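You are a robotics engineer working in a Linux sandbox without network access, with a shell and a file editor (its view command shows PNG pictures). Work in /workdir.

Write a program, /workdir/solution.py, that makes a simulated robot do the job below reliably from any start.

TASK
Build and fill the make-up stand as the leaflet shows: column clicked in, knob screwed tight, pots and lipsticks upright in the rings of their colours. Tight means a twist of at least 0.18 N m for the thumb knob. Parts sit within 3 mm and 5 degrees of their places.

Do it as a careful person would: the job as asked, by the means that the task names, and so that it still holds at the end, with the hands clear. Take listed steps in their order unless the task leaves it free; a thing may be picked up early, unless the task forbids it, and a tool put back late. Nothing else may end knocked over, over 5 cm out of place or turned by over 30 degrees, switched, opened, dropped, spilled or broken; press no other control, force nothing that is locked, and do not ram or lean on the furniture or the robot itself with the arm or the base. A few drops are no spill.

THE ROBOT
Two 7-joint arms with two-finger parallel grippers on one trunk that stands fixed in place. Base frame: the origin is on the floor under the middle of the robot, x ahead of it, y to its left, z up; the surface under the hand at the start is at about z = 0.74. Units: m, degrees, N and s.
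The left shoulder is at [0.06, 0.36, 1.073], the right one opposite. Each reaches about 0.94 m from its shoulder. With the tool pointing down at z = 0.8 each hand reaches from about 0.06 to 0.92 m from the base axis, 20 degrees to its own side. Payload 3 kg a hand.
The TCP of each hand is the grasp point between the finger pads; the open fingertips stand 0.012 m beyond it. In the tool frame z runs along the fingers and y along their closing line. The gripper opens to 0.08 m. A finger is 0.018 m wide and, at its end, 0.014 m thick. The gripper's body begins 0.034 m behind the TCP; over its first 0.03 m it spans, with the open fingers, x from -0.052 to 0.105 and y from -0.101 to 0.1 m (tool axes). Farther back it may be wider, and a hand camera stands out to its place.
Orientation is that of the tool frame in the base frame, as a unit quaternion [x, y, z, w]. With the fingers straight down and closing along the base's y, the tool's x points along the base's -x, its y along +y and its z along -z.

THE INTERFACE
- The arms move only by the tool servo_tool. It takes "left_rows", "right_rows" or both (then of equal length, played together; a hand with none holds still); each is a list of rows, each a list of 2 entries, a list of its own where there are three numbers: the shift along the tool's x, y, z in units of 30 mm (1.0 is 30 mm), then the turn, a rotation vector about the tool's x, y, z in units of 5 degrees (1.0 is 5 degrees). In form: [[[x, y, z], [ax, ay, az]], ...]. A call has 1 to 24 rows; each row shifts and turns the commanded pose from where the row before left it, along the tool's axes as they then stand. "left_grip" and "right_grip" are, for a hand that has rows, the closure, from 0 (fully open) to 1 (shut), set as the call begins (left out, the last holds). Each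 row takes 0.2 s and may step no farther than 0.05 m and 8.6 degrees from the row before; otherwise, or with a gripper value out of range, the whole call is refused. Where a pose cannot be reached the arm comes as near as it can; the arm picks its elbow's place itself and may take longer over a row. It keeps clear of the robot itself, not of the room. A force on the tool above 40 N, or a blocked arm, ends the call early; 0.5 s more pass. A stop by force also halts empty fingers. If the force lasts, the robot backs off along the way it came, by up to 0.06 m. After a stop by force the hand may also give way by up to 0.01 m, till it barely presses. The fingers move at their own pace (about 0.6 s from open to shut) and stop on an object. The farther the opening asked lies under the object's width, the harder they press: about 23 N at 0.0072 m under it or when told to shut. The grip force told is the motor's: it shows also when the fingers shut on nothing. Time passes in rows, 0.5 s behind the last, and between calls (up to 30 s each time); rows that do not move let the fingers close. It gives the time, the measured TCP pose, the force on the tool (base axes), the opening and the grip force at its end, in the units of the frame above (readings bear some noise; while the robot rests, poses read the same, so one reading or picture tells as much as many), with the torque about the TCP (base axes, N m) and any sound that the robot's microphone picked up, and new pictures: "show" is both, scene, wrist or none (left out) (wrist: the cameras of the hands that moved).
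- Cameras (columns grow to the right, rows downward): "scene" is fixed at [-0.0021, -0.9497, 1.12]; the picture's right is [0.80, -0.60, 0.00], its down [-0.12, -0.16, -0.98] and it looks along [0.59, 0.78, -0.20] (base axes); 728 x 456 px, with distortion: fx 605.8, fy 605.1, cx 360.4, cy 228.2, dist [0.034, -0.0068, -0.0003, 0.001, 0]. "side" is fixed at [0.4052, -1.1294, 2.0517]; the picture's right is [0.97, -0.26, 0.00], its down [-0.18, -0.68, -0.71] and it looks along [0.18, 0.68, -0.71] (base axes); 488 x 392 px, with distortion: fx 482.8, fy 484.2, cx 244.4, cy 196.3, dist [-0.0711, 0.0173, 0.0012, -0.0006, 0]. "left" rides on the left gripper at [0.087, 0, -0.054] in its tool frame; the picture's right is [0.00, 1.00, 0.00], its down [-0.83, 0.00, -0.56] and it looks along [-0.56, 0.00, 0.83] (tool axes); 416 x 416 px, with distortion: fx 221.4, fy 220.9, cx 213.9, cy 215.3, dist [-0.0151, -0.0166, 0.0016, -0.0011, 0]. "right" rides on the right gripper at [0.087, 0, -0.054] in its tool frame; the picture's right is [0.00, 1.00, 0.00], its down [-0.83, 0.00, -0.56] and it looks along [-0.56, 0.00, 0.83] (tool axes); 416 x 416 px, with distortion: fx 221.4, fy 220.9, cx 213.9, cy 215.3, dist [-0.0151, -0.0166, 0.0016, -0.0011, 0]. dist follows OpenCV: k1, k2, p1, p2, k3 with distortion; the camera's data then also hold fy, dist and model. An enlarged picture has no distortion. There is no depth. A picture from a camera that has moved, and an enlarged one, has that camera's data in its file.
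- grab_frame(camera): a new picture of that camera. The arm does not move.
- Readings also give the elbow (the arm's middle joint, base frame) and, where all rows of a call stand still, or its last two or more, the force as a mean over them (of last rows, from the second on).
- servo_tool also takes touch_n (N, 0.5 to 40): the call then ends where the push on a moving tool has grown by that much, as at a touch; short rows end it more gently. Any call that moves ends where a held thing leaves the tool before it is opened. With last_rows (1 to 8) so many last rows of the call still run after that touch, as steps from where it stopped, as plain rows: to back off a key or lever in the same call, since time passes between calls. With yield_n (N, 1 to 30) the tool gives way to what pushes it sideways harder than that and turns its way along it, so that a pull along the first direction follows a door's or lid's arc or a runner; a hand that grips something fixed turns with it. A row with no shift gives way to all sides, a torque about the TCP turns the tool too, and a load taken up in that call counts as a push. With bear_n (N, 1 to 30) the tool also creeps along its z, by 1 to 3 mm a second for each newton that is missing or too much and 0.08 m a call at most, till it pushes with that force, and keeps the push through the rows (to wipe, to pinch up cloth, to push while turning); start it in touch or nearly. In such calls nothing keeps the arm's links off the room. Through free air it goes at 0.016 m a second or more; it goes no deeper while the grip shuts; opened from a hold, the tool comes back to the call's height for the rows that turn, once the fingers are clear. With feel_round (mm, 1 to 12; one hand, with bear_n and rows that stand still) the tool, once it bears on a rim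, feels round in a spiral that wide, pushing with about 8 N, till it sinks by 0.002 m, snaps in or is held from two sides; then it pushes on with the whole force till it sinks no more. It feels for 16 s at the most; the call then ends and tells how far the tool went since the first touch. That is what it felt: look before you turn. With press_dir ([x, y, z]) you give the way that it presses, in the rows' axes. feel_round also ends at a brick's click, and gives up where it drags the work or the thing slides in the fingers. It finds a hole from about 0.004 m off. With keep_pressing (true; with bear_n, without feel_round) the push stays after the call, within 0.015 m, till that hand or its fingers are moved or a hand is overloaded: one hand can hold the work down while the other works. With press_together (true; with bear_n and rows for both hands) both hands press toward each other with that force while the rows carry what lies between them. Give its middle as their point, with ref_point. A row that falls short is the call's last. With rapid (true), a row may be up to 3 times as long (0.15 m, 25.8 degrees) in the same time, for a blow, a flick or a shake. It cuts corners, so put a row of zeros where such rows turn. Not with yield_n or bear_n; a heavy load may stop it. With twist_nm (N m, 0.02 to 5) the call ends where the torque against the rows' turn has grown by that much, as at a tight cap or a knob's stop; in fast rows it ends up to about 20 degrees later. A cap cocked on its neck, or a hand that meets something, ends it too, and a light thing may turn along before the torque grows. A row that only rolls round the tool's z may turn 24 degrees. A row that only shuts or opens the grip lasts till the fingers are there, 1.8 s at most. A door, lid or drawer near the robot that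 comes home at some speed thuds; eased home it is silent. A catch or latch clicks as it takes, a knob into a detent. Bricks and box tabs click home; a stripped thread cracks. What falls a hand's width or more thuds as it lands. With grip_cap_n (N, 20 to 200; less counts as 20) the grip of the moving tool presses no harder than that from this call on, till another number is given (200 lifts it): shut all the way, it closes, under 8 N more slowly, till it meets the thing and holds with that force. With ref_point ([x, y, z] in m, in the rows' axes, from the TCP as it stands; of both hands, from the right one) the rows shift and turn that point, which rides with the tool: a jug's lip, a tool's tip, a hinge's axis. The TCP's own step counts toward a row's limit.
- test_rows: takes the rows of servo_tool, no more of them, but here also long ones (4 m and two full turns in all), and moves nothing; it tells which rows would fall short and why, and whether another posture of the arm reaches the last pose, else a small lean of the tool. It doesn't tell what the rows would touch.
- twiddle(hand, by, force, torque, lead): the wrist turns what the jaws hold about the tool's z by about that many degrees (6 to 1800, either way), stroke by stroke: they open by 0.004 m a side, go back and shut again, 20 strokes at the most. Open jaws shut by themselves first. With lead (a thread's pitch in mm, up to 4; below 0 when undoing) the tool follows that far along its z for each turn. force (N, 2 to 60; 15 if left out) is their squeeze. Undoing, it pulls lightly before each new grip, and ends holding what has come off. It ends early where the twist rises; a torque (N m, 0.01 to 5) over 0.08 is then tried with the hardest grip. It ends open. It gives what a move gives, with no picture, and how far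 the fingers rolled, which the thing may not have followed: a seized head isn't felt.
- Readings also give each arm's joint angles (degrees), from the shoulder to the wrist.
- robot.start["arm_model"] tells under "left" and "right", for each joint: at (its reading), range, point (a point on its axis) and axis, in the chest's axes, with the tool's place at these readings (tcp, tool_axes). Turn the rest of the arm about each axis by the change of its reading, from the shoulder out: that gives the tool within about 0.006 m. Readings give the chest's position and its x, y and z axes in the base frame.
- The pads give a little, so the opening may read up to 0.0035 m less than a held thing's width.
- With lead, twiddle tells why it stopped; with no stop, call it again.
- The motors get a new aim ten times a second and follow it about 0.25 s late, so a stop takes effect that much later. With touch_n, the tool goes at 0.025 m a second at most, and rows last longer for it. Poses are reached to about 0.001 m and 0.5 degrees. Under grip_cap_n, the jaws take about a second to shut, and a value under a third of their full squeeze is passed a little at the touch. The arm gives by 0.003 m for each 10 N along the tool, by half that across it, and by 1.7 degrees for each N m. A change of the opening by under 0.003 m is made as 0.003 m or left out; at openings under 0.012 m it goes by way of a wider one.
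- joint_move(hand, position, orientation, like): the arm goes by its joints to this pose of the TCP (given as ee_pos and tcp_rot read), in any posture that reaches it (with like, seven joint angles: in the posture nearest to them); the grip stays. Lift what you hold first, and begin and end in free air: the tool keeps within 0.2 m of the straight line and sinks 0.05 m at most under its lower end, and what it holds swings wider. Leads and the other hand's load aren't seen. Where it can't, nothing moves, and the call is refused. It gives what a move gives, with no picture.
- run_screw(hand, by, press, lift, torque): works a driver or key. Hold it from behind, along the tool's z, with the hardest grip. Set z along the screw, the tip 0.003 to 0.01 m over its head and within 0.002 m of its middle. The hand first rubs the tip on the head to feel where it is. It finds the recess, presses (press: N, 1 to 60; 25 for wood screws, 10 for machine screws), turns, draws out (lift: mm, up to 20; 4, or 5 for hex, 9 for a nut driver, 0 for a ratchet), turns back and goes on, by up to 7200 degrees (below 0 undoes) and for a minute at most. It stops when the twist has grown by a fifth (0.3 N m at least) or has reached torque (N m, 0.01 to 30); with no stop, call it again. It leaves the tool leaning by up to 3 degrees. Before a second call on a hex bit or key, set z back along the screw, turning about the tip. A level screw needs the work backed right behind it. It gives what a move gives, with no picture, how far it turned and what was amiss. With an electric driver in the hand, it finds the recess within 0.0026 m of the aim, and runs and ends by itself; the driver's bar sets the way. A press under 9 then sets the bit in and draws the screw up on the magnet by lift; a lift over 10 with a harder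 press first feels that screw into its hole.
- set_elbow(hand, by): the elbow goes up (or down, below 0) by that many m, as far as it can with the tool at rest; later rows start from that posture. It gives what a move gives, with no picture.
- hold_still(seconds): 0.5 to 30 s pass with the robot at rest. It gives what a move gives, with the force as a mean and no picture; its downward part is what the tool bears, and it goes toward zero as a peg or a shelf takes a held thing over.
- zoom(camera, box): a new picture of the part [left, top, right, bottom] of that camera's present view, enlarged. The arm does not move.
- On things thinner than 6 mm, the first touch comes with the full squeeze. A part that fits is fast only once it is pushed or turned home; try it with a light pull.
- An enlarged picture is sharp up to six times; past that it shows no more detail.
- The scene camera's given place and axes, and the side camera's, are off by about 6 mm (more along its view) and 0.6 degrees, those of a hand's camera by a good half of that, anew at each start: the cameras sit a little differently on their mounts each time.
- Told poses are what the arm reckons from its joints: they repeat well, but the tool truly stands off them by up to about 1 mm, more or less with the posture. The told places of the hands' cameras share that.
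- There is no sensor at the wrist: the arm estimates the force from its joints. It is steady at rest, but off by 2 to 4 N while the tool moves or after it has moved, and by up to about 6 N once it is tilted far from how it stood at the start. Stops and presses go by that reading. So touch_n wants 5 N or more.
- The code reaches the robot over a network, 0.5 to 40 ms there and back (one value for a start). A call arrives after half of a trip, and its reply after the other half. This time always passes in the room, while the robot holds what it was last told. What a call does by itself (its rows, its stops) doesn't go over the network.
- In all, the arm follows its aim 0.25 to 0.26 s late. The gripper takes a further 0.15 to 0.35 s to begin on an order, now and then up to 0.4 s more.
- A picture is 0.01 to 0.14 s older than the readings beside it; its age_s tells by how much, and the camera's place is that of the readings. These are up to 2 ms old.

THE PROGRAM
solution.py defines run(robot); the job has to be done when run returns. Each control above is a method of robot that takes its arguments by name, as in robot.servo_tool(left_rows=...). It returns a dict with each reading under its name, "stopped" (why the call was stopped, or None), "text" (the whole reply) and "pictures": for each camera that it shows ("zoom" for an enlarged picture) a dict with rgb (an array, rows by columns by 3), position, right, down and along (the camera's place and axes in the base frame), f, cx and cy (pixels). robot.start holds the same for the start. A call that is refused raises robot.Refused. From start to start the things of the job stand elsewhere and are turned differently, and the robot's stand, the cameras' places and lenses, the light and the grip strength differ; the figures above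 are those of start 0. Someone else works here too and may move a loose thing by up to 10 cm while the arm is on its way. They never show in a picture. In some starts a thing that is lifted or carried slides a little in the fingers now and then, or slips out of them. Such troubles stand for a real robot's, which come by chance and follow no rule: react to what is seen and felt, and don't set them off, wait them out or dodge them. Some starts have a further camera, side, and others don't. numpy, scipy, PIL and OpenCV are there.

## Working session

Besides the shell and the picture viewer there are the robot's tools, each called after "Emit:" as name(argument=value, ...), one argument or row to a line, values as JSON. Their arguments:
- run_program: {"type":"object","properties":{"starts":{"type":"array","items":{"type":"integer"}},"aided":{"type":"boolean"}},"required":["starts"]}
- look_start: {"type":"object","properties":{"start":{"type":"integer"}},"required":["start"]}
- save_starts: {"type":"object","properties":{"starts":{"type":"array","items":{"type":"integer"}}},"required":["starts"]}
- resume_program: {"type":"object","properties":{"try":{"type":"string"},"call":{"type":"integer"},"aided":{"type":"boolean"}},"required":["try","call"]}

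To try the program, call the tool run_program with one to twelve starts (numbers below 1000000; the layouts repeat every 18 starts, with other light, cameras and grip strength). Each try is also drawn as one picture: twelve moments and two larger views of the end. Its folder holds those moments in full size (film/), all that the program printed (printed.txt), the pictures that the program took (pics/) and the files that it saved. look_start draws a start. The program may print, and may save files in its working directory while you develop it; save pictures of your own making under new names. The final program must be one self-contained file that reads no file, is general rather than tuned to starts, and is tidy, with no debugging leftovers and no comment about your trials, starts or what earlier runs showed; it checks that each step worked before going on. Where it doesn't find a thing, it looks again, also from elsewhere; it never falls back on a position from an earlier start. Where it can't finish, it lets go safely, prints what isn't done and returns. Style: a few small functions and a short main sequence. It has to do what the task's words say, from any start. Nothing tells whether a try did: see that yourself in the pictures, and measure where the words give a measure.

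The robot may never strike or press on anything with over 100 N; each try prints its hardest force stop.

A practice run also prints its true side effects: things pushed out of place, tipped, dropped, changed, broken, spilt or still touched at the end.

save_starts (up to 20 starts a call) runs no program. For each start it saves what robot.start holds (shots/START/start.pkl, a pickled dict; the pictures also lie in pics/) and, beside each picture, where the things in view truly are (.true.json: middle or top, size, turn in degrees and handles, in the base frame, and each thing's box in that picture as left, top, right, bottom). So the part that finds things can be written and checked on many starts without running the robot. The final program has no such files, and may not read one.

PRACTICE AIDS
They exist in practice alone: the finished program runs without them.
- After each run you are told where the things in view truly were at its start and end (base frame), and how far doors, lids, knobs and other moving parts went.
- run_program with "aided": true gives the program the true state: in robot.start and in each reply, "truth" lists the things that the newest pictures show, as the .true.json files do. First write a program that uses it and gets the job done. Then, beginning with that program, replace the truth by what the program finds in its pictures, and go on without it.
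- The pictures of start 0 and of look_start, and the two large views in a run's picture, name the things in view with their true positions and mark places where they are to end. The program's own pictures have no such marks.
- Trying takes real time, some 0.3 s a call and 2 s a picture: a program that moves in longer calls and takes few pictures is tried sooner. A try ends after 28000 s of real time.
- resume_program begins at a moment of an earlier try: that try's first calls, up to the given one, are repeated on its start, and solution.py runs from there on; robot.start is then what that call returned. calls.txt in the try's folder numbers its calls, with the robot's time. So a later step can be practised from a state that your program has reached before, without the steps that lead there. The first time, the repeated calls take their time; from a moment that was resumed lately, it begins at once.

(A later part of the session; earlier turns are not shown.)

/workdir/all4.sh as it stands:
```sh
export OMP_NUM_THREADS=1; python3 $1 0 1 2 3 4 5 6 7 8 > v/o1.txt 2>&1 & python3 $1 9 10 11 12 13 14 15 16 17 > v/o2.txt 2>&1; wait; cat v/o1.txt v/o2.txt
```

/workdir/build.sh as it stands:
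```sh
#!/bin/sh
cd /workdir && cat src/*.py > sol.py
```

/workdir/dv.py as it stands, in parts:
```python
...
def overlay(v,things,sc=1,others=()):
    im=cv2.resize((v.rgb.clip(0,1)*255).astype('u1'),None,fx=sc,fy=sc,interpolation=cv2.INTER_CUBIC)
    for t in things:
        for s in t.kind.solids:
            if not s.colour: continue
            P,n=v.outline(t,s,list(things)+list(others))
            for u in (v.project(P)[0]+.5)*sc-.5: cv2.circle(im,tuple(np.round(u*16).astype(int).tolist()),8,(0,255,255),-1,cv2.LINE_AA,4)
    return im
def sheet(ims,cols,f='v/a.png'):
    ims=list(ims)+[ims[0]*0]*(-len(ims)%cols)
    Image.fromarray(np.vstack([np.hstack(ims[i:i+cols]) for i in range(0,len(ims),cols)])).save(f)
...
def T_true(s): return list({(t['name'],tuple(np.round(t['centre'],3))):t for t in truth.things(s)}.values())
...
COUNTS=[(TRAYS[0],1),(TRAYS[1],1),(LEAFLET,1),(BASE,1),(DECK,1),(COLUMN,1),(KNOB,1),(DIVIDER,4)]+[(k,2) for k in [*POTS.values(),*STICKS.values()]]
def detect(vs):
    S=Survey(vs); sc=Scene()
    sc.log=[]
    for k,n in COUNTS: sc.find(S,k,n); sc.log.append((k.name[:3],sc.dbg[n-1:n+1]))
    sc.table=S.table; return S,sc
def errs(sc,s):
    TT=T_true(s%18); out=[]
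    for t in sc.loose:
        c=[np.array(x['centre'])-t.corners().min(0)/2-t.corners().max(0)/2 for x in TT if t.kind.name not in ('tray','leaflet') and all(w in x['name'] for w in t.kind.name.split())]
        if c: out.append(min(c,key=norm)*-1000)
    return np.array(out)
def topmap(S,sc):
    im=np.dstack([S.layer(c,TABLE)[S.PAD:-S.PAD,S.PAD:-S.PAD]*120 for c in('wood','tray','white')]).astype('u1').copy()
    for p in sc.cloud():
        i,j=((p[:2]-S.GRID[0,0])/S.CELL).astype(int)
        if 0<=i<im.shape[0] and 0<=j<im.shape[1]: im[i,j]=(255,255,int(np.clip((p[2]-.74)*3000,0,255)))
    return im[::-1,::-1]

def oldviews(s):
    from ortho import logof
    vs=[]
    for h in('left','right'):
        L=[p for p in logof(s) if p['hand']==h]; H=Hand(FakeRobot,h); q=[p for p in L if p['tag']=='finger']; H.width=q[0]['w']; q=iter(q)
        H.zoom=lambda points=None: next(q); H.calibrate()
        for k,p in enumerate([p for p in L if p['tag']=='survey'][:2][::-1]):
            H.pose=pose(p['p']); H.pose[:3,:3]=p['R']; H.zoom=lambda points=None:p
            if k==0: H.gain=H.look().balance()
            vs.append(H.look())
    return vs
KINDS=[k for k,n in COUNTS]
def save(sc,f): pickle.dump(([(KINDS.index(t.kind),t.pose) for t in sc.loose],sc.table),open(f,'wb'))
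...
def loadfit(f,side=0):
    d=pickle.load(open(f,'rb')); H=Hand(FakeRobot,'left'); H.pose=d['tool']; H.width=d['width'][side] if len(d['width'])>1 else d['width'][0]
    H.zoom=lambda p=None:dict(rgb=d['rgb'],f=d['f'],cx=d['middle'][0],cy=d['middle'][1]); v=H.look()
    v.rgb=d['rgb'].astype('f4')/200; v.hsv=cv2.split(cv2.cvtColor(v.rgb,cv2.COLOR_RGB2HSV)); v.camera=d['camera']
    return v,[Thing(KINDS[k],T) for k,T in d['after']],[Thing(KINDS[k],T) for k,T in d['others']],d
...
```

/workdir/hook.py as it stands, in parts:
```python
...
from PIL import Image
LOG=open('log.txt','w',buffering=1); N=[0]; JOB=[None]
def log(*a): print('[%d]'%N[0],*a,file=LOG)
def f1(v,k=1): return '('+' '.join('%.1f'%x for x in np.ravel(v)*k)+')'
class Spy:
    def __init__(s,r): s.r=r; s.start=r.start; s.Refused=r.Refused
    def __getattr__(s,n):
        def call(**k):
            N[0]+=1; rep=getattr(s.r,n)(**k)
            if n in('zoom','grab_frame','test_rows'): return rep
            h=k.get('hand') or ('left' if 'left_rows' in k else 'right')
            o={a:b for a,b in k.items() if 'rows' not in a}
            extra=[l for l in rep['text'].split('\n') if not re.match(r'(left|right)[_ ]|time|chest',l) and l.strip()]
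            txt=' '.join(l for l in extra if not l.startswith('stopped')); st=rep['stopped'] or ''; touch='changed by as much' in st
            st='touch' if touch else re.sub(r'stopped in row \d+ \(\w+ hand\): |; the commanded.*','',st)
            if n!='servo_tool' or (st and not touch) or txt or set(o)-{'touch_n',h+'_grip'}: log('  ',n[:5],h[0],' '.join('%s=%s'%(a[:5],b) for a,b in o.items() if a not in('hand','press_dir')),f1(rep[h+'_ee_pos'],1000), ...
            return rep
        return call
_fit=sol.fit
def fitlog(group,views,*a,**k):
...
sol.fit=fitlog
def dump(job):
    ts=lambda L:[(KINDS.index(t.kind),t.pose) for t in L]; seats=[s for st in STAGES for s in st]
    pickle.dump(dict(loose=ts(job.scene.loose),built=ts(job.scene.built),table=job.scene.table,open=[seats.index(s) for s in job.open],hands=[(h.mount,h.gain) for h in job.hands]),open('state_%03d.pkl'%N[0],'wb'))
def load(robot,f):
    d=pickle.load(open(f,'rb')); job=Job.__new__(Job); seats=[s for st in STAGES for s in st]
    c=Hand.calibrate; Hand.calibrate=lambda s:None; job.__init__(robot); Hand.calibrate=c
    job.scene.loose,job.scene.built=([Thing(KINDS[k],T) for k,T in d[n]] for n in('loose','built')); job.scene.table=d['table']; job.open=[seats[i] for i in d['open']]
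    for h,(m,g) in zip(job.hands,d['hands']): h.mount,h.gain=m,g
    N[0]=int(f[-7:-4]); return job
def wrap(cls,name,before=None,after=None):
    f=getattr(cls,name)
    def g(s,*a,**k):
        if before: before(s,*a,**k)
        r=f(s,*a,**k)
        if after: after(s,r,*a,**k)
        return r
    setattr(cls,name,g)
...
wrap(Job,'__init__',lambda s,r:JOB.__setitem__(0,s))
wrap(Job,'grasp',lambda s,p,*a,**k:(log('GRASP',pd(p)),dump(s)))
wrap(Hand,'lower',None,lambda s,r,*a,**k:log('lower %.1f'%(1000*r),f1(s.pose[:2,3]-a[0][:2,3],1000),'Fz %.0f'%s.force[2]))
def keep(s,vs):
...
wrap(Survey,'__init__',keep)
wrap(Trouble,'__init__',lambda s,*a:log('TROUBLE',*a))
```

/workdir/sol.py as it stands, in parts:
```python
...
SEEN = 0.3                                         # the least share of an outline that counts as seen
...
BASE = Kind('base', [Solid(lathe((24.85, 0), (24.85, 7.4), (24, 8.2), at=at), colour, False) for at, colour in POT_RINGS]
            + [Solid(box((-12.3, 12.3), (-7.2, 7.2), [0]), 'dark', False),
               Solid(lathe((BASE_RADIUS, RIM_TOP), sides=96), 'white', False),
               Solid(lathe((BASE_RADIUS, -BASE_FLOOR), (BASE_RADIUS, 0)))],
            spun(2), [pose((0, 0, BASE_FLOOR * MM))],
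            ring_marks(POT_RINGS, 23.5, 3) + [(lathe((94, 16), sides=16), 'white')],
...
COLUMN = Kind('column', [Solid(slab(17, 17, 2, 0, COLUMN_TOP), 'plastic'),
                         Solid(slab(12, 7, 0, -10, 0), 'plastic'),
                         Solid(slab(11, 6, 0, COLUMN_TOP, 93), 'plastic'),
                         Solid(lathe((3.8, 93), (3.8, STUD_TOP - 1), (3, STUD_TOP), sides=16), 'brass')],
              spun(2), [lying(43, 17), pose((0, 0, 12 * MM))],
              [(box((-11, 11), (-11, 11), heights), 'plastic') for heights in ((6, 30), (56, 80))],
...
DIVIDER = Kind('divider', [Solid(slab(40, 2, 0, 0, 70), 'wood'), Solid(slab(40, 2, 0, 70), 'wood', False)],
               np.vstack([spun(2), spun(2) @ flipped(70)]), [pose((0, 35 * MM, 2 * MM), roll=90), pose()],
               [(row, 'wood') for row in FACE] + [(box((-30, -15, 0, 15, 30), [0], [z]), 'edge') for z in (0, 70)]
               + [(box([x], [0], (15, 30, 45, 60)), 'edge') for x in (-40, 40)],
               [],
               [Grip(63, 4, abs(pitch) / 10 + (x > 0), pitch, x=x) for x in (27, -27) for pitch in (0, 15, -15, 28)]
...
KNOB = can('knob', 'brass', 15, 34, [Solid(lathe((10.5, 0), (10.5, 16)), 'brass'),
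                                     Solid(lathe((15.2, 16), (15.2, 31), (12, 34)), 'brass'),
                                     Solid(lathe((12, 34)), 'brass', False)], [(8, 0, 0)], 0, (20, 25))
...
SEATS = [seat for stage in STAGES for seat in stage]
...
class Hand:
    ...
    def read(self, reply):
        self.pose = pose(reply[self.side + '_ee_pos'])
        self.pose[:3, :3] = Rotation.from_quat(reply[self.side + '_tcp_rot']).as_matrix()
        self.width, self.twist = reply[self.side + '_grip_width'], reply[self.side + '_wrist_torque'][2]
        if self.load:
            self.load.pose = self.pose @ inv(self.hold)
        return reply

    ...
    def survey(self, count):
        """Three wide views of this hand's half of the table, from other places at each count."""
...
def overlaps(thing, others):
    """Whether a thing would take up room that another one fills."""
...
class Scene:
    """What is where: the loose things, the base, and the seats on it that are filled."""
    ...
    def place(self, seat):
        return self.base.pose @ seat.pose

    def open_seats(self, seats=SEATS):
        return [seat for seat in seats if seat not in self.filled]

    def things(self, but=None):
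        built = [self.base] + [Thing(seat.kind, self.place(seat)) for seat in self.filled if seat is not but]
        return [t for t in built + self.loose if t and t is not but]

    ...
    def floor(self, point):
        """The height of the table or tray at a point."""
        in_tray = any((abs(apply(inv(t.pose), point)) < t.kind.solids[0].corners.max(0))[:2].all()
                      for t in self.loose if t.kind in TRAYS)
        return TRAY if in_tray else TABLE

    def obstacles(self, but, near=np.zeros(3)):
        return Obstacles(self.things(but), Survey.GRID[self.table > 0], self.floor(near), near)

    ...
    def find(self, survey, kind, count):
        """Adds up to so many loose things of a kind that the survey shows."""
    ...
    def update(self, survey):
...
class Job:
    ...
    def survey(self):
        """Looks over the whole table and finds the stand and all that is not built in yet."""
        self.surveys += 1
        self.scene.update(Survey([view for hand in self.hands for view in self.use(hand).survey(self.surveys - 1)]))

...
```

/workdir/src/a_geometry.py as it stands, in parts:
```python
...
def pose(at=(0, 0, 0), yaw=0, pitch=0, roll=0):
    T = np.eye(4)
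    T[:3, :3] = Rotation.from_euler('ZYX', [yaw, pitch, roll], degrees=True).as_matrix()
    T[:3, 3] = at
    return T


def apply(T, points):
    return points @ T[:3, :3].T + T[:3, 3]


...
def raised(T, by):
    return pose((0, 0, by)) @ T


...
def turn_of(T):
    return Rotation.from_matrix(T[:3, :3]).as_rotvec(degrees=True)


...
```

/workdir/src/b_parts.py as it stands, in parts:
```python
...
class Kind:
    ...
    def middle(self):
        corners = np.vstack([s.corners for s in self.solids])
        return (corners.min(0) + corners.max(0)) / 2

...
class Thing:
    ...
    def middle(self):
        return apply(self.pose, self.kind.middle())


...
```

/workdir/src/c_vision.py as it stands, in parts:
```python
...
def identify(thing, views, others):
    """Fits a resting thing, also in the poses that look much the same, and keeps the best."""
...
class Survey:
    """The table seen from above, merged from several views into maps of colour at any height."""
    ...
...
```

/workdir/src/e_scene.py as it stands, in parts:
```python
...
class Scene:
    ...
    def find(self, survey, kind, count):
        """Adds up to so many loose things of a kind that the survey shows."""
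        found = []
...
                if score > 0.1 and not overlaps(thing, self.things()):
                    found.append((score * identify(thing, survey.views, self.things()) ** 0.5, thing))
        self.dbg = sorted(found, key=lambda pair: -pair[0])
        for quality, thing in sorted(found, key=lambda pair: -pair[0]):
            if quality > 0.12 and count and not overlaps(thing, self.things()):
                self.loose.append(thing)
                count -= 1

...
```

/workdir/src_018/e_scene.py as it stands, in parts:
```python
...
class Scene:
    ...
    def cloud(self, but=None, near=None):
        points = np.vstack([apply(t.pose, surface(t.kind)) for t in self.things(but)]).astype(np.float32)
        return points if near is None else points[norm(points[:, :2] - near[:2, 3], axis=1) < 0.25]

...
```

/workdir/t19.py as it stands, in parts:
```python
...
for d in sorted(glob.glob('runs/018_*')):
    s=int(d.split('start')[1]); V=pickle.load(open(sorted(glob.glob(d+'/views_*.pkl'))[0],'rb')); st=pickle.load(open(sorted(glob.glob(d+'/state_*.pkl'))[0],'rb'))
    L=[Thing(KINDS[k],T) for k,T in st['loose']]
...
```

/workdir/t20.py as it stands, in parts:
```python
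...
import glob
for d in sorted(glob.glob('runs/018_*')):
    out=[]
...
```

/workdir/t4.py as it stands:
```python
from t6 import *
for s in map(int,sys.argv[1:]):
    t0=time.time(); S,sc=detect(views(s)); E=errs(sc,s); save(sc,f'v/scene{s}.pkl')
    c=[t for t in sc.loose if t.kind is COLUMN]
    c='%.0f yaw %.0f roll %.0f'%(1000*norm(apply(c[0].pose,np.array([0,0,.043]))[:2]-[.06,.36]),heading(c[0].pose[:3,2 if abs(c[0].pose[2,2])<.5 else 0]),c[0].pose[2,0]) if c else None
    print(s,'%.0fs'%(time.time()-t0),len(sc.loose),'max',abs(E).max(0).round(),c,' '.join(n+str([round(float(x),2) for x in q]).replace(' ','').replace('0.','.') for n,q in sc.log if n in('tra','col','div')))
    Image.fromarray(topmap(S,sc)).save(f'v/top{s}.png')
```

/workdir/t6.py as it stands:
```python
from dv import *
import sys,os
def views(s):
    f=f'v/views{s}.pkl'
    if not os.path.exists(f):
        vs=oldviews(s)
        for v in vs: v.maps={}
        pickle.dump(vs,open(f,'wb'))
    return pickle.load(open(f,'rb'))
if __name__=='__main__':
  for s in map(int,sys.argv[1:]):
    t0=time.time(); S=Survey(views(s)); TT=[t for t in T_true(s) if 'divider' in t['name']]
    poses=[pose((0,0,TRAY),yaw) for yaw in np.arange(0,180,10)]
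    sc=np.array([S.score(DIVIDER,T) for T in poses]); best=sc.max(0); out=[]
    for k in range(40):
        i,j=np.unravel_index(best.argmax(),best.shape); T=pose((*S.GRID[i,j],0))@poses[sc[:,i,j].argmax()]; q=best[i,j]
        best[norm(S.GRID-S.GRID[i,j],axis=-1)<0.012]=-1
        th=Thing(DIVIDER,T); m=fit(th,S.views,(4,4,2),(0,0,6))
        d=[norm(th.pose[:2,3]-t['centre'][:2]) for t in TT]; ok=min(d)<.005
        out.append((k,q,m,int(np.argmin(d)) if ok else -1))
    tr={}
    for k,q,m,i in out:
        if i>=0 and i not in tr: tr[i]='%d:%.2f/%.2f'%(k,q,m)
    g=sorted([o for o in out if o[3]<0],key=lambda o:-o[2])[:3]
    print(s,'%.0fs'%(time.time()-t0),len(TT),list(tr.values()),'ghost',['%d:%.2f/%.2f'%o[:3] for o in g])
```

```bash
        """Brings a part to a free spot from which it can be taken in the way its seat needs."""
        rests = thing.kind.rests[:1 if thing.kind.has_heading(pose()) else 2]
        plan = next(filter(None, (self.planner.staging(thing, self.scene.place(seat), rest) for rest in rests)), None)
        if not plan:
            self.nudge(thing)
        elif self.approach(plan):
            hand, place = plan.hand, plan.goal @ self.take(plan)
            hand.travel(raised(place @ hand.hold, 0.03))
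            if not thing.kind.has_heading(place):
                self.measure_load(hand)
            hand.lower(place @ hand.hold, slowly=0.015)
            hand.release()
            thing.pose = place

    def align(self, hand, seat, tool):
        """Brings the held part exactly over its seat."""
        self.measure_stand(hand)
        hand.settle(tool(seat.depth + 8 * MM))
        self.measure_load(hand)
        if seat.kind is not DECK:
            self.measure_stand(hand)
        hand.settle(tool(seat.depth + 2 * MM))

    def slot(self, hand, seat, tool):
        """Slides a divider down the column's groove, pressed into it so that it passes inside the rim."""
        if hand.lower(tool(seat.depth - 8 * MM), 0, 5, 0.1) > 2 * MM:
            return False
        self.measure_load(hand)
        if hand.load.corners()[:, 2].max() > self.scene.place(seat)[2, 3] + seat.depth + 67 * MM:
            return False
        hand.lower(tool(26 * MM), 0, 5)
        for yaw in (0, 1.2, -1.2, 2.4, -2.4):
            snug = pose((-52 * MM, 0, 0), yaw) @ pose((9 * MM, 0, 0), pitch=1.5) @ pose((40 * MM, 0, 0))
            hand.move(tool(26 * MM, snug), 1.5 * MM)
            if hand.lower(tool(0, snug), 4 * MM, 5, 0.1) < 12 * MM:
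                break
        return hand.lower(tool(0, snug), 2 * MM, 8, 0.1) < 2 * MM

    def insert(self, plan, seat):
        """Takes a part and puts it in its seat, steering by the hand's camera and by touch."""
        turn, hand, scene = self.take(plan), plan.hand, self.scene

        def tool(height=0.0, offset=pose()):
            return raised(scene.place(seat) @ offset @ turn, height) @ hand.hold

        for attempt in range(3):
            aside = pose((-0.08 if seat.kind is DECK else 0, 0, 0))
            (hand.settle if attempt else hand.travel)(tool(seat.depth + 0.03) @ aside)
            self.align(hand, seat, tool)
            if self.slot(hand, seat, tool) if seat.kind is DIVIDER else hand.sink(tool(seat.play - 2 * MM)):
                break
            self.measure_load(hand)
            if plan.thing.corners()[:, 2].max() < Thing(seat.kind, scene.place(seat)).corners()[:, 2].max() + seat.play:
                break
            hand.lift(tool(seat.depth + 0.03)[2, 3] - hand.pose[2, 3])
        else:
            raise Trouble(f'the {seat.kind.name} does not go in')
        hand.check_load()
        if seat.kind is COLUMN:
            hand.click()
        if seat.kind is KNOB:
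            hand.screw(tool()[2, 3])
        hand.release()
        scene.loose.remove(plan.thing)
        scene.filled.append(seat)

    def confirm(self, hand, seat):
        """Checks from above that a part that was let go sits right down in its seat."""
        _, match, down = self.scene.inspect(seat, [self.measure_stand(hand)])
        if match < SEEN or not down:
            self.scene.filled.remove(seat)
            raise Trouble(f'the {seat.kind.name} is not in its seat')

    def fill(self, stage):
        """Fits the parts of one step of the leaflet, the easiest first."""
        scene, planner = self.scene, self.planner
        for _ in range(3 * len(stage) + 5):
            seats = scene.open_seats(stage)
            if not seats:
                return
            parts = [t for t in scene.loose if any(t.kind is seat.kind for seat in seats)]
            if not parts:
                raise Trouble(f'the {seats[0].kind.name} is not to be seen')
            plans = [(plan, seat) for thing in parts for pickups in [planner.pickups(thing)] for seat in seats
                     if seat.kind is thing.kind and (plan := planner.complete(pickups, scene.place(seat)))]
            plan, seat = min(plans, key=lambda pair: pair[0].cost, default=(None, None))
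            if not plan:
                self.restage(parts[0], next(seat for seat in seats if seat.kind is parts[0].kind))
            elif self.approach(plan):
                self.insert(plan, seat)
                if len(stage) > 1:
                    self.confirm(plan.hand, seat)
        raise Trouble(f'the {seats[0].kind.name} cannot be taken as its seat needs')


def run(robot):
    job = Job(robot)
    for _ in range(12):
        try:
            job.survey()
            job.draw_base()
            for stage in STAGES:
                job.fill(stage)
            break
        except Trouble as trouble:
            print(f'Looking again: {trouble}.')
            job.recover()
    for hand in job.hands:
        with suppress(Trouble):
            hand.park()
    left = ', '.join(seat.kind.name for seat in job.scene.open_seats())
    print(f'Not done: {left}.' if left else 'The stand is built and filled.')
E
python3 - <<'E'
def sub(f,a,b):
    s=open(f).read(); assert a in s,(f,a); open(f,'w').write(s.replace(a,b,1))
C='/workdir/src/c_vision.py'
s=open(C).read(); i=s.index('    def guesses(self')
open(C,'w').write(s[:i]+'''    def guesses(self, kind, rest, count):
        """The likeliest poses of a kind of part that rests in that way and at that height, with their scores."""
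        poses = [pose(yaw=yaw) @ rest for yaw in (range(-90, 90, 6) if kind.has_heading(rest) else [0])]
        scores = np.array([self.score(kind, T) for T in poses])
        best = scores.max(0)
        for _ in range(count):
            i, j = np.unravel_index(best.argmax(), best.shape)
            yield best[i, j], pose((*self.GRID[i, j], 0)) @ poses[scores[:, i, j].argmax()]
            best[norm(self.GRID - self.GRID[i, j], axis=-1) < 0.015] = -1


''')
E_='/workdir/src/e_scene.py'
sub(E_,'''        for score, T in survey.guesses(kind, 4 * count + 2) if count > 0 else []:
            thing = Thing(kind, T)
            thing.pose = raised(T, (TABLE if kind in TRAYS else self.floor(thing.middle())) - (TABLE + TRAY) / 2)
            if score > 0.1 and not overlaps(thing, self.things()):
                found.append((score * identify(thing, survey.views, self.things()) ** 0.5, thing))
''','''        for rest in kind.rests if count > 0 else []:
            for score, T in survey.guesses(kind, raised(rest, (TABLE + TRAY) / 2), 4 * count + 2):
                floor = TABLE if kind in TRAYS else self.floor(apply(T, kind.middle()))
                thing = Thing(kind, raised(T, floor - (TABLE + TRAY) / 2))
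                if score > 0.1 and not overlaps(thing, self.things()):
                    found.append((score * identify(thing, survey.views, self.things()) ** 0.5, thing))
''')
sub(E_,'''        mark = self.marks()[0]
        rest = pose((0, 0, (mark.pose @ inv(self.base.pose) @ last)[2, 3]))
        trials = []
        for T in [last] + [T for _, T in survey.guesses_at(mark.kind, rest, 3)]:
''','''        mark, trials = self.marks()[0], []
        for T in [last] + [T for _, T in survey.guesses(mark.kind, pose((0, 0, mark.pose[2, 3])), 3)]:
''')
E
./build.sh; python3 -c "import sol"; wc -l sol.py
```

```text
1277 sol.py
```

```bash
cd /workdir && python3 - <<'E'
def sub(f,a,b):
    s=open(f).read(); assert a in s,(f,a); open(f,'w').write(s.replace(a,b))
sub('dv.py',"Hand(FakeRobot,h)","Hand(FakeRobot,h,None)"); sub('dv.py',"Hand(FakeRobot,'left')","Hand(FakeRobot,'left',None)")
sub('dv.py',"sc.log.append((k.name[:3],sc.dbg[n-1:n+1]))","sc.log.append((k.name[:3],[q for q,t in sc.dbg if t in sc.loose][-1:]+[q for q,t in sc.dbg if t not in sc.loose and not overlaps(t,sc.loose)][:1]))")
sub('dv.py',"for p in sc.cloud():","for p in sc.obstacles(None).tree.data[1:]:")
sub('dv.py',"for k,n in COUNTS: sc.find","for k,n in COUNTS[:7]+COUNTS[8:]+COUNTS[7:8]: sc.find")
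sub('t4.py'," if n in('tra','col','div')"," if n not in('tra','lea','bas','dec')")
sub('t4.py',"'max',abs","'lying',[t.kind.name for t in sc.loose if t.pose[2,2]<.9 and t.kind is not COLUMN],'max',abs")
s=open('hook.py').read()
i=s.index('def dump'); j=s.index('def wrap')
s=s[:i]+'''def dump(job):
    sc=job.scene
    pickle.dump(dict(loose=[(KINDS.index(t.kind),t.pose) for t in sc.loose],base=sc.base.pose,table=sc.table,filled=[SEATS.index(s) for s in sc.filled],hands=[(h.mount,h.gain) for h in job.hands]),open('state_%03d.pkl'%N[0],'wb'))
def load(robot,f):
    d=pickle.load(open(f,'rb')); job=Job.__new__(Job)
    c=Hand.calibrate; Hand.calibrate=lambda s:None; job.__init__(robot); Hand.calibrate=c
    sc=job.scene; sc.loose=[Thing(KINDS[k],T) for k,T in d['loose']]; sc.table=d['table']; sc.base=Thing(BASE,d['base']); sc.filled=[SEATS[i] for i in d['filled']]
    for h,(m,g) in zip(job.hands,d['hands']): h.mount,h.gain=m,g
    N[0]=int(f.split('_')[-1][:-4]); return job
'''+s[j:]
s=s.replace("wrap(Job,'grasp'","wrap(Job,'approach'").replace("'Fz %.0f'%s.force[2]","'Fz %.0f'%FZ[0]").replace("            extra=[l","            FZ[0]=rep[h+'_force'][2]; EL[0]=max(EL[0],rep['left_elbow'][1])\n            extra=[l").replace("LOG=open(","FZ=[0]; EL=[0]; LOG=open(")
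# log only the fit that wins
i=s.index('_fit=sol.fit'); j=s.index('def dump')
s=s[:i]+'''_fit=sol.fit; FITS=[]
def fitlog(group,views,*a,**k):
    b=group[0].pose.copy(); m=_fit(group,views,*a,**k)
    if len(views)==1 and group[0].kind.name!='pads': FITS.append((m,b,[replace(t) for t in group],views[0],[replace(o) for o in (a[2] if len(a)>2 else []) if o not in group],a[4] if len(a)>4 else None))
    return m
sol.fit=fitlog
def report(tag,final=None):
    if not FITS: return
    best=max(FITS,key=lambda f:f[0]) if final is None else min(FITS,key=lambda f:norm(f[2][0].pose-final))
    m,_,group,v,others,F=best; b=FITS[0][1]; name=group[0].kind.name.split()[-1]
    G=pose(b[:3,3]) if F is None else F; D=inv(G)@group[0].pose@inv(b)@G
    log(tag,name,'m%.2f'%m,f1(D[:3,3],1000),f1(turn_of(D)),'' if F is not None else 'at '+f1(group[0].pose[:3,3],1000),'' if best is FITS[0] else '#%d (m0 %.2f)'%([f is best for f in FITS].index(True),FITS[0][0]))
    Image.fromarray(overlay(v,group,1,others)).save('fit_%03d_%s.jpg'%(N[0],name),quality=88)
    pickle.dump(dict(rgb=(v.rgb*200).clip(0,255).astype('u1'),camera=v.camera,f=v.f,middle=v.middle,before=b,after=[(KINDS.index(t.kind),t.pose) for t in group],others=[(KINDS.index(t.kind),t.pose) for t in others],tool=v.screens[0].pose,width=[h.width for h in JOB[0].hands]),open('fit_%03d_%s.pkl'%(N[0],name),'wb'))
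    FITS.clear()
'''+s[j:]
s=s.replace("wrap(Trouble,'__init__',lambda s,*a:log('TROUBLE',*a))","""wrap(Trouble,'__init__',lambda s,*a:(report('failed'),log('TROUBLE',*a,'elbow y %.3f'%EL[0])))
wrap(Job,'measure',None,lambda s,r,h,t:report('fit',t.pose))
wrap(Job,'measure_stand',None,lambda s,r,h:report('fit'))
wrap(Job,'measure_load',None,lambda s,r,h,*a:report('held',h.load.pose))
wrap(Scene,'inspect',None,lambda s,r,seat,v:report('seat',r[0].pose) if len(v)==1 else log('survey seat',seat.kind.name,'m%.2f'%r[1],r[2],f1(r[0].pose[:3,3]-s.place(seat)[:3,3],1000)))
wrap(Job,'survey',None,lambda s,r:(dump(s),log('SURVEY',len(s.scene.loose),'loose',len(s.scene.filled),'filled; down:',[(t.kind.name,f1(t.middle(),1000)) for t in s.scene.loose if t.pose[2,2]<.9])))
wrap(Job,'nudge',lambda s,t:log('NUDGE',t.kind.name))""")
open('hook.py','w').write(s)
E
time sh all4.sh t4.py
```

```text
0 16s 21 lying ['pink pot', 'pink pot', 'green pot', 'green pot'] max [ 8. 17.  3.] 803 yaw -76 roll 0 col[.4,.22] kno[.4,.04] pin[.47] gre[.54] red[.33,.18] pur[.26,.14] ora[.52,.16] div[.66,.61]
1 16s 21 lying [] max [2. 2. 2.] 867 yaw 83 roll -1 col[.45,.16] kno[.36] pin[.54] gre[.46] red[.46,.12] pur[.45,.16] ora[.36,.16] div[.66,.54]
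2 14s 21 lying ['green pot'] max [4. 2. 3.] 811 yaw -84 roll 0 col[.41,.2] kno[.39] pin[.44] gre[.51] red[.37,.17] pur[.34,.11] ora[.4,.14] div[.7,.56]
3 15s 21 lying ['pink pot'] max [4. 5. 3.] 874 yaw -83 roll -1 col[.43,.17] kno[.37] pin[.45] gre[.45] red[.28,.1] pur[.28,.16] ora[.57,.17] div[.66,.6]
4 15s 21 lying ['knob', 'green pot'] max [3. 1. 3.] 843 yaw 68 roll -1 col[.43,.23] kno[.37] pin[.59] gre[.45] red[.43,.18] pur[.27,.13] ora[.44,.17] div[.7,.57]
5 16s 21 lying ['knob', 'green pot'] max [67. 13.  7.] 850 yaw -174 roll -1 col[.44,.16] kno[.34] pin[.49] gre[.41] red[.55,.19] pur[.46,.18] ora[.45,.24] div[.71,.68]
6 15s 21 lying ['pink pot', 'green pot', 'green pot'] max [7. 3. 3.] 888 yaw -144 roll -1 col[.41,.16] kno[.4,.04] pin[.55] gre[.47,.16] red[.38,.1] pur[.49,.2] ora[.43,.18] div[.65,.62]
7 15s 21 lying ['knob', 'pink pot', 'green pot', 'purple lipstick'] max [ 3. 16. 26.] 868 yaw -134 roll -0 col[.45,.29] kno[.17] pin[.55] gre[.48] red[.47,.19] pur[.28] ora[.37,.17] div[.69,.55]
8 16s 21 lying ['pink pot', 'red lipstick'] max [ 5. 34. 26.] 869 yaw -165 roll -1 col[.4,.18] kno[.36] pin[.47] gre[.42] red[.22,.21] pur[.41,.15] ora[.29,.17] div[.65,.46]
9 14s 21 lying ['green pot'] max [66.  3.  7.] 878 yaw -75 roll -1 col[.45,.25] kno[.51] pin[.64] gre[.48] red[.3,.18] pur[.46,.13] ora[.39,.14] div[.73,.71]
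10 16s 21 lying ['pink pot', 'green pot', 'green pot'] max [7. 4. 3.] 849 yaw 59 roll -1 col[.48,.15] kno[.41] pin[.44] gre[.44] red[.5,.18] pur[.18,.11] ora[.48,.25] div[.64,.54]
11 13s 21 lying ['pink pot', 'green pot'] max [5. 2. 3.] 801 yaw -10 roll -1 col[.46,.18] kno[.41,.06] pin[.45] gre[.48,.15] red[.43,.17] pur[.37,.1] ora[.49,.11] div[.67,.53]
12 15s 21 lying ['pink pot', 'pink pot'] max [3. 4. 3.] 825 yaw -3 roll -1 col[.48,.25] kno[.41] pin[.53] gre[.45] red[.47,.16] pur[.48,.16] ora[.36,.15] div[.68,.6]
13 14s 21 lying ['green pot'] max [5. 2. 3.] 857 yaw -76 roll -1 col[.45,.17] kno[.41,.04] pin[.54] gre[.41] red[.57,.21] pur[.28,.17] ora[.54,.18] div[.74,.6]
14 18s 21 lying ['pink pot', 'green pot'] max [3. 3. 3.] 786 yaw -9 roll 0 col[.38,.27] kno[.38] pin[.55,.14] gre[.42] red[.24,.17] pur[.23] ora[.41,.11] div[.65,.65]
15 15s 21 lying [] max [61. 29.  7.] 842 yaw 24 roll -1 col[.39,.2] kno[.37,.04] pin[.54] gre[.4] red[.49,.19] pur[.26,.19] ora[.38,.18] div[.66,.63]
16 14s 21 lying ['knob', 'green pot', 'green pot'] max [3. 1. 3.] 803 yaw -29 roll -1 col[.47,.19] kno[.19,.09] pin[.47] gre[.55] red[.43,.21] pur[.41,.14] ora[.33,.03] div[.69,.53]
17 13s 21 lying ['pink pot', 'green pot', 'red lipstick'] max [ 3. 21.  3.] 822 yaw 91 roll -1 col[.44,.21] kno[.39] pin[.48] gre[.48] red[.21,.19] pur[.5,.17] ora[.38] div[.67,.61]
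real	2m19.556s
user	4m30.778s
sys	0m1.338s
```

```bash
cd /workdir && cat > t21.py <<'E'
# candidates with score / match / truth, on logged 6-view surveys and old 4-view ones
from t6 import *
import glob
def cands(V,s,tag):
    S=Survey(V); sc=Scene(); TT=T_true(s%18); R=[]
    for k,n in COUNTS[:7]: sc.find(S,k,n)
    sc.loose=[t for t in sc.loose if t.kind is not KNOB]
    for k,n in COUNTS[8:]+COUNTS[6:8]:
        C=[np.array(x['centre']) for x in TT if all(w in x['name'] for w in k.name.split())]
        for r,rest in enumerate(k.rests):
            for score,T in S.guesses(k,raised(rest,.7435),4*n+2):
                t=Thing(k,raised(T,sc.floor(apply(T,k.middle()))-.7435))
                if score<.1 or overlaps(t,sc.things()): continue
                m=identify(t,V,sc.things()); d=min([norm(c-t.middle()) for c in C],default=-1)
                R.append((tag,s,k.name,abs(rest[2,2])>.9,score,m,d,t.pose,sc.floor(t.middle())))
        if k is not DIVIDER:
            for c in C: sc.loose.append(Thing(k,pose(c-k.middle())))
    return R
R=[]
for s in map(int,sys.argv[1:]):
    R+=cands(views(s),s,'old')
    for d in glob.glob('runs/018_*'):
        if int(d.split('start')[1])%18==s: R+=cands(pickle.load(open(sorted(glob.glob(d+'/views_*'))[0],'rb')),s,'new')
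pickle.dump(R,open('v/cand%s.pkl'%sys.argv[1],'wb'))
E
sh all4.sh t21.py; cat > t22.py <<'E'
import pickle,numpy as np,cv2
from dv import sheet
R=pickle.load(open('v/cand0.pkl','rb'))+pickle.load(open('v/cand9.pkl','rb'))
ims=[]
for tag in('old','new'):
  for name in('pot','lipstick','divider'):
    im=np.full((330,330,3),255,'u1'); cv2.putText(im,tag+' '+name,(5,15),0,.5,(0,0,0))
    for k in range(11): cv2.line(im,(30*k,0),(30*k,330),(225,)*3); cv2.line(im,(0,329-30*k),(330,329-30*k),(225,)*3)
    for t,s,n,up,sc,m,d,T,fl in R:
        if t==tag and name in n:
            c=(0,160,0) if up and d<.005 else (255,0,0) if up else (0,0,255) if d<.03 else (255,0,255)
            cv2.circle(im,(int(sc*300),329-int(m*300)),2,c,-1)
    ims.append(im)
sheet(ims,3)
E
python3 t22.py
```

```text
(no output)
```

View /workdir/v/a.png

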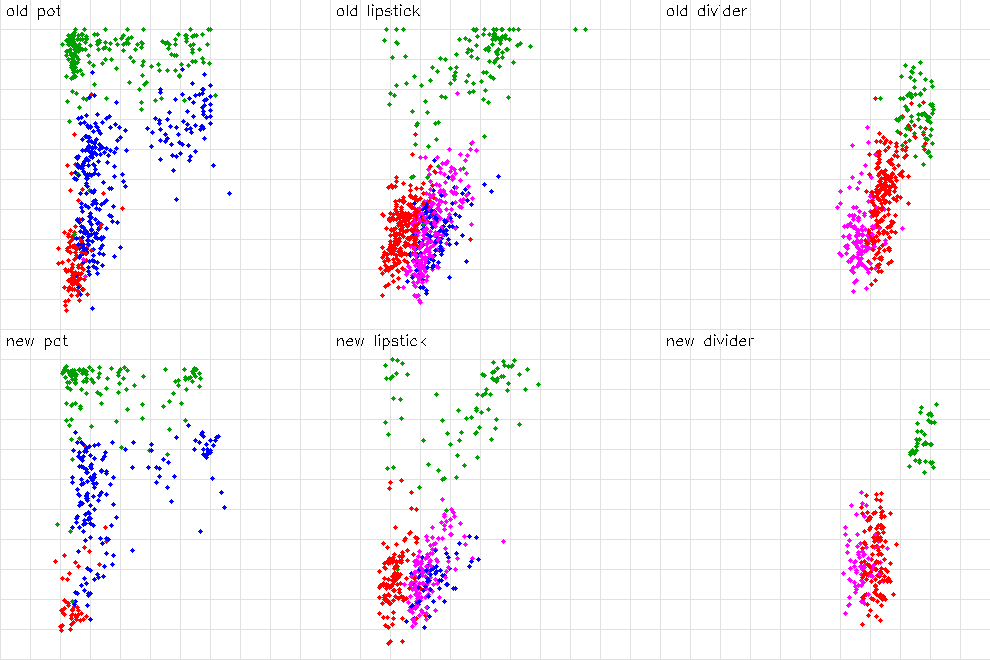

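```bash
cd /workdir && python3 - <<'E'
def sub(f,a,b):
    s=open(f).read(); assert a in s,(f,a); open(f,'w').write(s.replace(a,b))
E_='src/e_scene.py'
sub(E_,'''                if score > 0.1 and not overlaps(thing, self.things()):
                    found.append((score * identify(thing, survey.views, self.things()) ** 0.5, thing))
''','''                if score > 0.1 and not overlaps(thing, self.things()):
                    match = identify(thing, survey.views, self.things())
                    found += [(match + 0.4 * score + 0.08 * rest[2, 2], thing)] * bool(match > SEEN)
''')
sub(E_,"        for quality, thing in sorted(found, key=lambda pair: -pair[0]):\n            if quality > 0.12 and count and","        for _, thing in sorted(found, key=lambda pair: -pair[0]):\n            if count and")
sub('t4.py'," if n not in('tra','lea','bas','dec')","")
sub('t4.py',"t0=time.time(); S,sc=detect(views(s)); E=errs(sc,s); save(sc,f'v/scene{s}.pkl')","t0=time.time(); new=[d for d in glob.glob('runs/018_*') if int(d.split('start')[1])%18==s]; S,sc=detect(pickle.load(open(sorted(glob.glob(new[0]+'/views_*'))[0],'rb')) if new else views(s)); E=errs(sc,s); save(sc,f'v/scene{s}.pkl'); s='%d%s'%(s,'n'*len(new))")
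sub('t4.py',"from t6 import *","from t6 import *\nimport glob")
E
./build.sh;  sh all4.sh t4.py
```

```text
0 16s 21 lying [] max [4. 2. 2.] 803 yaw -76 roll 0 tra[1.22,1.12] tra[1.24,.9] lea[1.35] bas[1.19] dec[1.16] col[1.03] kno[1.1] pin[1.09] gre[1.15] red[1.01,.58] pur[.79,.51] ora[1.21,.6] div[1.07,.99]
1n 22s 21 lying [] max [2. 1. 3.] 867 yaw 83 roll -1 tra[1.27,.75] tra[1.17,.87] lea[1.4] bas[1.23] dec[1.15] col[1.05] kno[1.02] pin[1.23] gre[1.22] red[1.23,.48] pur[1.11] ora[1.19,.53] div[1.1,.8]
2n 24s 21 lying [] max [3. 3. 1.] 810 yaw -1 roll 0 tra[1.12,.84] tra[1.24,.83] lea[1.41] bas[1.14] dec[1.14] col[1.1] kno[1.07] pin[1.12] gre[1.19] red[.98] pur[.83] ora[1.07] div[1.08,.77]
3n 18s 21 lying [] max [3. 2. 2.] 872 yaw -84 roll -1 tra[1.22,.91] tra[1.17,.81] lea[1.39] bas[1.22] dec[.99] col[.96] kno[.91] pin[.98] gre[1.14] red[1.01,.73] pur[.74] ora[1.21,.51] div[1.1,.78]
4n 22s 21 lying [] max [2. 3. 2.] 844 yaw 68 roll -1 tra[1.26,1.07] tra[1.31,.91] lea[1.45] bas[1.21] dec[1.24] col[.97] kno[.89] pin[1.26] gre[1.2] red[1.18] pur[.86] ora[1.24] div[1.09,.9]
5 15s 21 lying [] max [67. 13.  7.] 850 yaw -174 roll -1 tra[1.25,1.14] tra[1.25,.87] lea[1.43,1.0] bas[1.21] dec[1.12] col[.99] kno[.75] pin[1.16] gre[1.03] red[1.29,.58] pur[1.09,.57] ora[1.18,.71] div[1.09,1.07]
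6n 20s 21 lying [] max [3. 2. 1.] 887 yaw -143 roll -1 tra[1.35,1.21] tra[1.31,.9] lea[1.41] bas[1.22] dec[1.07] col[.82] kno[1.0] pin[1.24] gre[1.17] red[.95] pur[1.03,.5] ora[1.23,.6] div[1.09,.87]
7n 21s 21 lying [] max [2. 1. 1.] 869 yaw -134 roll 0 tra[1.19,.75] tra[1.25,.8] lea[1.39,1.08] bas[1.22] dec[1.21] col[.88,.55] kno[.75] pin[1.08] gre[1.17] red[1.08] pur[.86] ora[1.24,.51] div[1.16,.82]
8 15s 21 lying [] max [2. 3. 2.] 869 yaw -165 roll -1 tra[1.2,1.06] tra[1.34,.87] lea[1.37,1.09] bas[1.11] dec[1.14] col[.88] kno[1.05] pin[1.23] gre[1.22] red[.7,.6] pur[1.06] ora[.91,.6] div[1.07,.79]
9 15s 21 lying [] max [66.  3.  7.] 878 yaw -75 roll -1 tra[1.28,1.18] tra[1.2,.9] lea[1.38] bas[1.22] dec[1.16] col[1.0,.59] kno[.93] pin[1.15] gre[1.18] red[1.05,.57] pur[1.05,.49] ora[1.12,.51] div[1.15,1.14]
10n 19s 21 lying [] max [2. 2. 1.] 850 yaw 59 roll -1 tra[1.35,1.18] tra[1.33,1.18] lea[1.43,1.09] bas[1.25] dec[1.16] col[.99] kno[1.05] pin[1.08] gre[1.21] red[.99,.5] pur[.91] ora[1.17] div[1.06,.87]
11 13s 21 lying [] max [2. 2. 2.] 801 yaw -10 roll -1 tra[1.33,1.22] tra[1.24,.96] lea[1.39] bas[1.27] dec[1.21] col[.94] kno[1.1] pin[1.07] gre[1.19] red[1.09,.57] pur[.89] ora[1.27] div[1.08,.85]
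12n 21s 21 lying [] max [2. 2. 2.] 825 yaw -3 roll -1 tra[1.28,.75] tra[1.41,.84] lea[1.42] bas[1.23] dec[1.13] col[1.03,.54] kno[1.04] pin[1.13] gre[.99] red[1.05,.59] pur[1.03,.5] ora[1.08] div[1.06,.77]
13 13s 21 lying [] max [3. 2. 1.] 857 yaw -76 roll -1 tra[1.18,.89] tra[1.32,.82] lea[1.37,1.1] bas[1.18] dec[1.22] col[.95] kno[1.07] pin[1.26] gre[1.23] red[1.3,.61] pur[.94,.56] ora[1.28,.57] div[1.15,1.02]
14n 20s 21 lying [] max [4. 1. 2.] 784 yaw -2 roll 0 tra[1.13,1.01] tra[1.33,.86] lea[1.44] bas[1.24] dec[1.24] col[1.08,.66] kno[1.07] pin[1.23] gre[1.13] red[1.11] pur[.86] ora[1.28] div[1.09,.86]
15n 19s 21 lying [] max [2. 2. 1.] 843 yaw 24 roll -1 tra[1.25,.76] tra[1.2,.92] lea[1.45] bas[1.2] dec[1.24] col[.92] kno[1.02] pin[1.25] gre[1.22] red[1.31,.48] pur[.84] ora[1.23,.52] div[1.1,.86]
16 13s 21 lying [] max [3. 1. 2.] 803 yaw -29 roll -1 tra[1.17,1.06] tra[1.2,.81] lea[1.41,.98] bas[1.07] dec[1.16] col[1.03] kno[.68] pin[1.16] gre[1.26] red[1.22,.55] pur[.93] ora[1.08] div[1.03,.88]
17 12s 21 lying ['red lipstick'] max [ 3. 21.  3.] 821 yaw 91 roll -1 tra[1.26,1.17] tra[1.28,.89] lea[1.39] bas[1.19] dec[1.24] col[.95] kno[1.09] pin[1.01] gre[1.23] red[.77,.7] pur[1.14,.57] ora[1.08] div[1.11,1.0]
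```

```bash
cd /workdir && python3 - <<'E'
import pickle,numpy as np
R=pickle.load(open('v/cand0.pkl','rb'))+pickle.load(open('v/cand9.pkl','rb'))
for tag in('old','new'):
  G=sorted([(m+.4*sc+.08*up,s,up,fl,round(d,3),round(sc,2),round(m,2)) for t,s,n,up,sc,m,d,T,fl in R if t==tag and n=='divider' and not(up and d<.005)])[::-1]
  for g in G[:12]: print(tag,'%.2f'%g[0],*g[1:])
  print('flat',['%.2f'%g[0] for g in G if not g[2]][:10])
E
cat > t23.py <<'E'
# re-run Scene.update on logged later surveys
from dv import *
import glob,sys,re
for a in sys.argv[1:]:
    d,n=a.split(':'); d=glob.glob('runs/*_start'+d if '_' not in d else 'runs/'+d)[0]; V=pickle.load(open(d+'/views_%03d.pkl'%int(n),'rb'))
    st=pickle.load(open([f for f in sorted(glob.glob(d+'/state_*.pkl')) if int(f[-7:-4])<int(n)][-1],'rb')); sc=Scene()
    if 'built' in st: sc.base=Thing(BASE,st['built'][0][1]); sc.filled=[s for i,s in enumerate(SEATS) if i not in st['open']]
    else: sc.base=Thing(BASE,st['base']); sc.filled=[SEATS[i] for i in st['filled']]
    I=sc.inspect; out=[]
    def insp(seat,v): r=I(seat,v); out.append('%s%.2f%s'%('F' if seat in sc.filled else 'o',r[1],'' if r[2] else '^')); return r
    sc.inspect=insp; F=sc.find; Q=[]
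    def find(S,k,n):
        F(S,k,n)
        if n>0: Q.extend('%s %.2f %s%s'%(k.name,q,f1(t.middle(),1000),'' if t in sc.loose else ' x') for q,t in sc.dbg if t.pose[2,2]<.9 and k is not COLUMN and (t in sc.loose or not overlaps(t,sc.loose) and q>.65) or t in sc.loose and q<.7)
    sc.find=find; sc.update(Survey(V))
    print(a,out,'missing',len(sc.open_seats())+3-len(sc.loose),Q)
E
(python3 t23.py 109:481 109:598 110:387 110:504 114:497 114:566 > v/o1.txt 2>&1 & python3 t23.py 115:204 115:333 115:392 122:309 122:570 122:630 > v/o2.txt 2>&1; wait; cat v/o1.txt v/o2.txt)
```

```text
old 1.19 5 True 0.74 0.068 0.88 0.76
old 1.17 9 True 0.74 0.067 0.84 0.75
old 1.15 5 True 0.74 0.072 0.88 0.72
old 1.14 17 True 0.747 0.005 0.72 0.77
old 1.11 9 True 0.74 0.073 0.81 0.71
old 1.10 5 True 0.74 0.067 0.88 0.67
old 1.10 15 True 0.74 0.067 0.85 0.68
old 1.09 15 True 0.74 0.071 0.83 0.68
old 1.08 9 True 0.74 0.069 0.88 0.65
old 1.08 15 True 0.74 0.068 0.84 0.67
old 1.06 5 True 0.74 0.07 0.85 0.64
old 1.06 15 True 0.74 0.073 0.85 0.64
flat ['0.95', '0.90', '0.87', '0.87', '0.82', '0.79', '0.79', '0.76', '0.76', '0.73']
new 0.93 14 True 0.747 0.023 0.74 0.55
new 0.92 14 True 0.747 0.025 0.72 0.55
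new 0.91 7 True 0.747 0.027 0.74 0.53
new 0.90 15 True 0.747 0.026 0.72 0.54
new 0.90 4 True 0.74 0.067 0.69 0.55
new 0.88 15 True 0.747 0.013 0.73 0.51
new 0.87 6 True 0.74 0.62 0.77 0.49
new 0.87 15 True 0.747 0.02 0.74 0.5
new 0.87 10 True 0.74 0.595 0.74 0.49
new 0.87 7 True 0.747 0.028 0.74 0.49
new 0.86 15 True 0.74 0.076 0.72 0.49
new 0.86 15 True 0.747 0.026 0.74 0.48
flat ['0.83', '0.79', '0.79', '0.77', '0.75', '0.75', '0.71', '0.70', '0.69', '0.69']
109:481 ['F0.69', 'o0.08', 'o0.08', 'F0.75'] missing 0 ['divider 0.74 (760.8 -51.7 745.7)', 'divider 0.69 (566.6 -150.4 742.7) x', 'divider 0.65 (566.3 -181.0 742.8) x']
109:598 ['F0.70', 'o0.07', 'F0.64', 'F0.76'] missing 0 ['divider 0.69 (567.0 -149.7 743.1)', 'divider 0.68 (761.8 -50.5 745.9) x']
110:387 ['F0.70', 'o0.13', 'o0.18^', 'o0.73', 'o0.38', 'o0.24^'] missing 0 []
110:504 ['F0.69', 'F0.84', 'F0.89', 'o0.76', 'F0.81', 'o0.66'] missing 0 []
114:497 ['F0.81', 'F0.84', 'o0.18^', 'F0.70', 'o0.78', 'o0.18'] missing 0 []
114:566 ['F0.85', 'F0.77', 'o0.77', 'F0.72', 'o0.72', 'F0.59'] missing 0 []
115:204 ['F0.55', 'F0.72', 'F0.66', 'o0.38'] missing 0 ['divider 0.73 (569.7 -264.4 742.7) x']
115:333 ['F0.79', 'F0.59', 'o0.12', 'F0.70'] missing 0 ['divider 0.86 (636.7 369.0 745.2)']
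115:392 ['F0.76', 'F0.58', 'o0.13', 'F0.69'] missing 0 ['divider 0.96 (636.7 368.8 745.4)', 'divider 0.68 (569.8 -247.3 742.6) x']
122:309 ['o0.13', 'o0.05', 'F0.63', 'F0.72'] missing 0 []
122:570 ['F0.73', 'F0.76', 'F0.83', 'o0.10', 'F0.75', 'F0.88'] missing 0 ['red lipstick 1.26 (975.5 -109.5 749.6)']
122:630 ['F0.72', 'F0.73^', 'F0.85', 'o0.18', 'F0.75', 'F0.81'] missing 0 ['red lipstick 1.26 (975.4 -109.8 749.9)']
```

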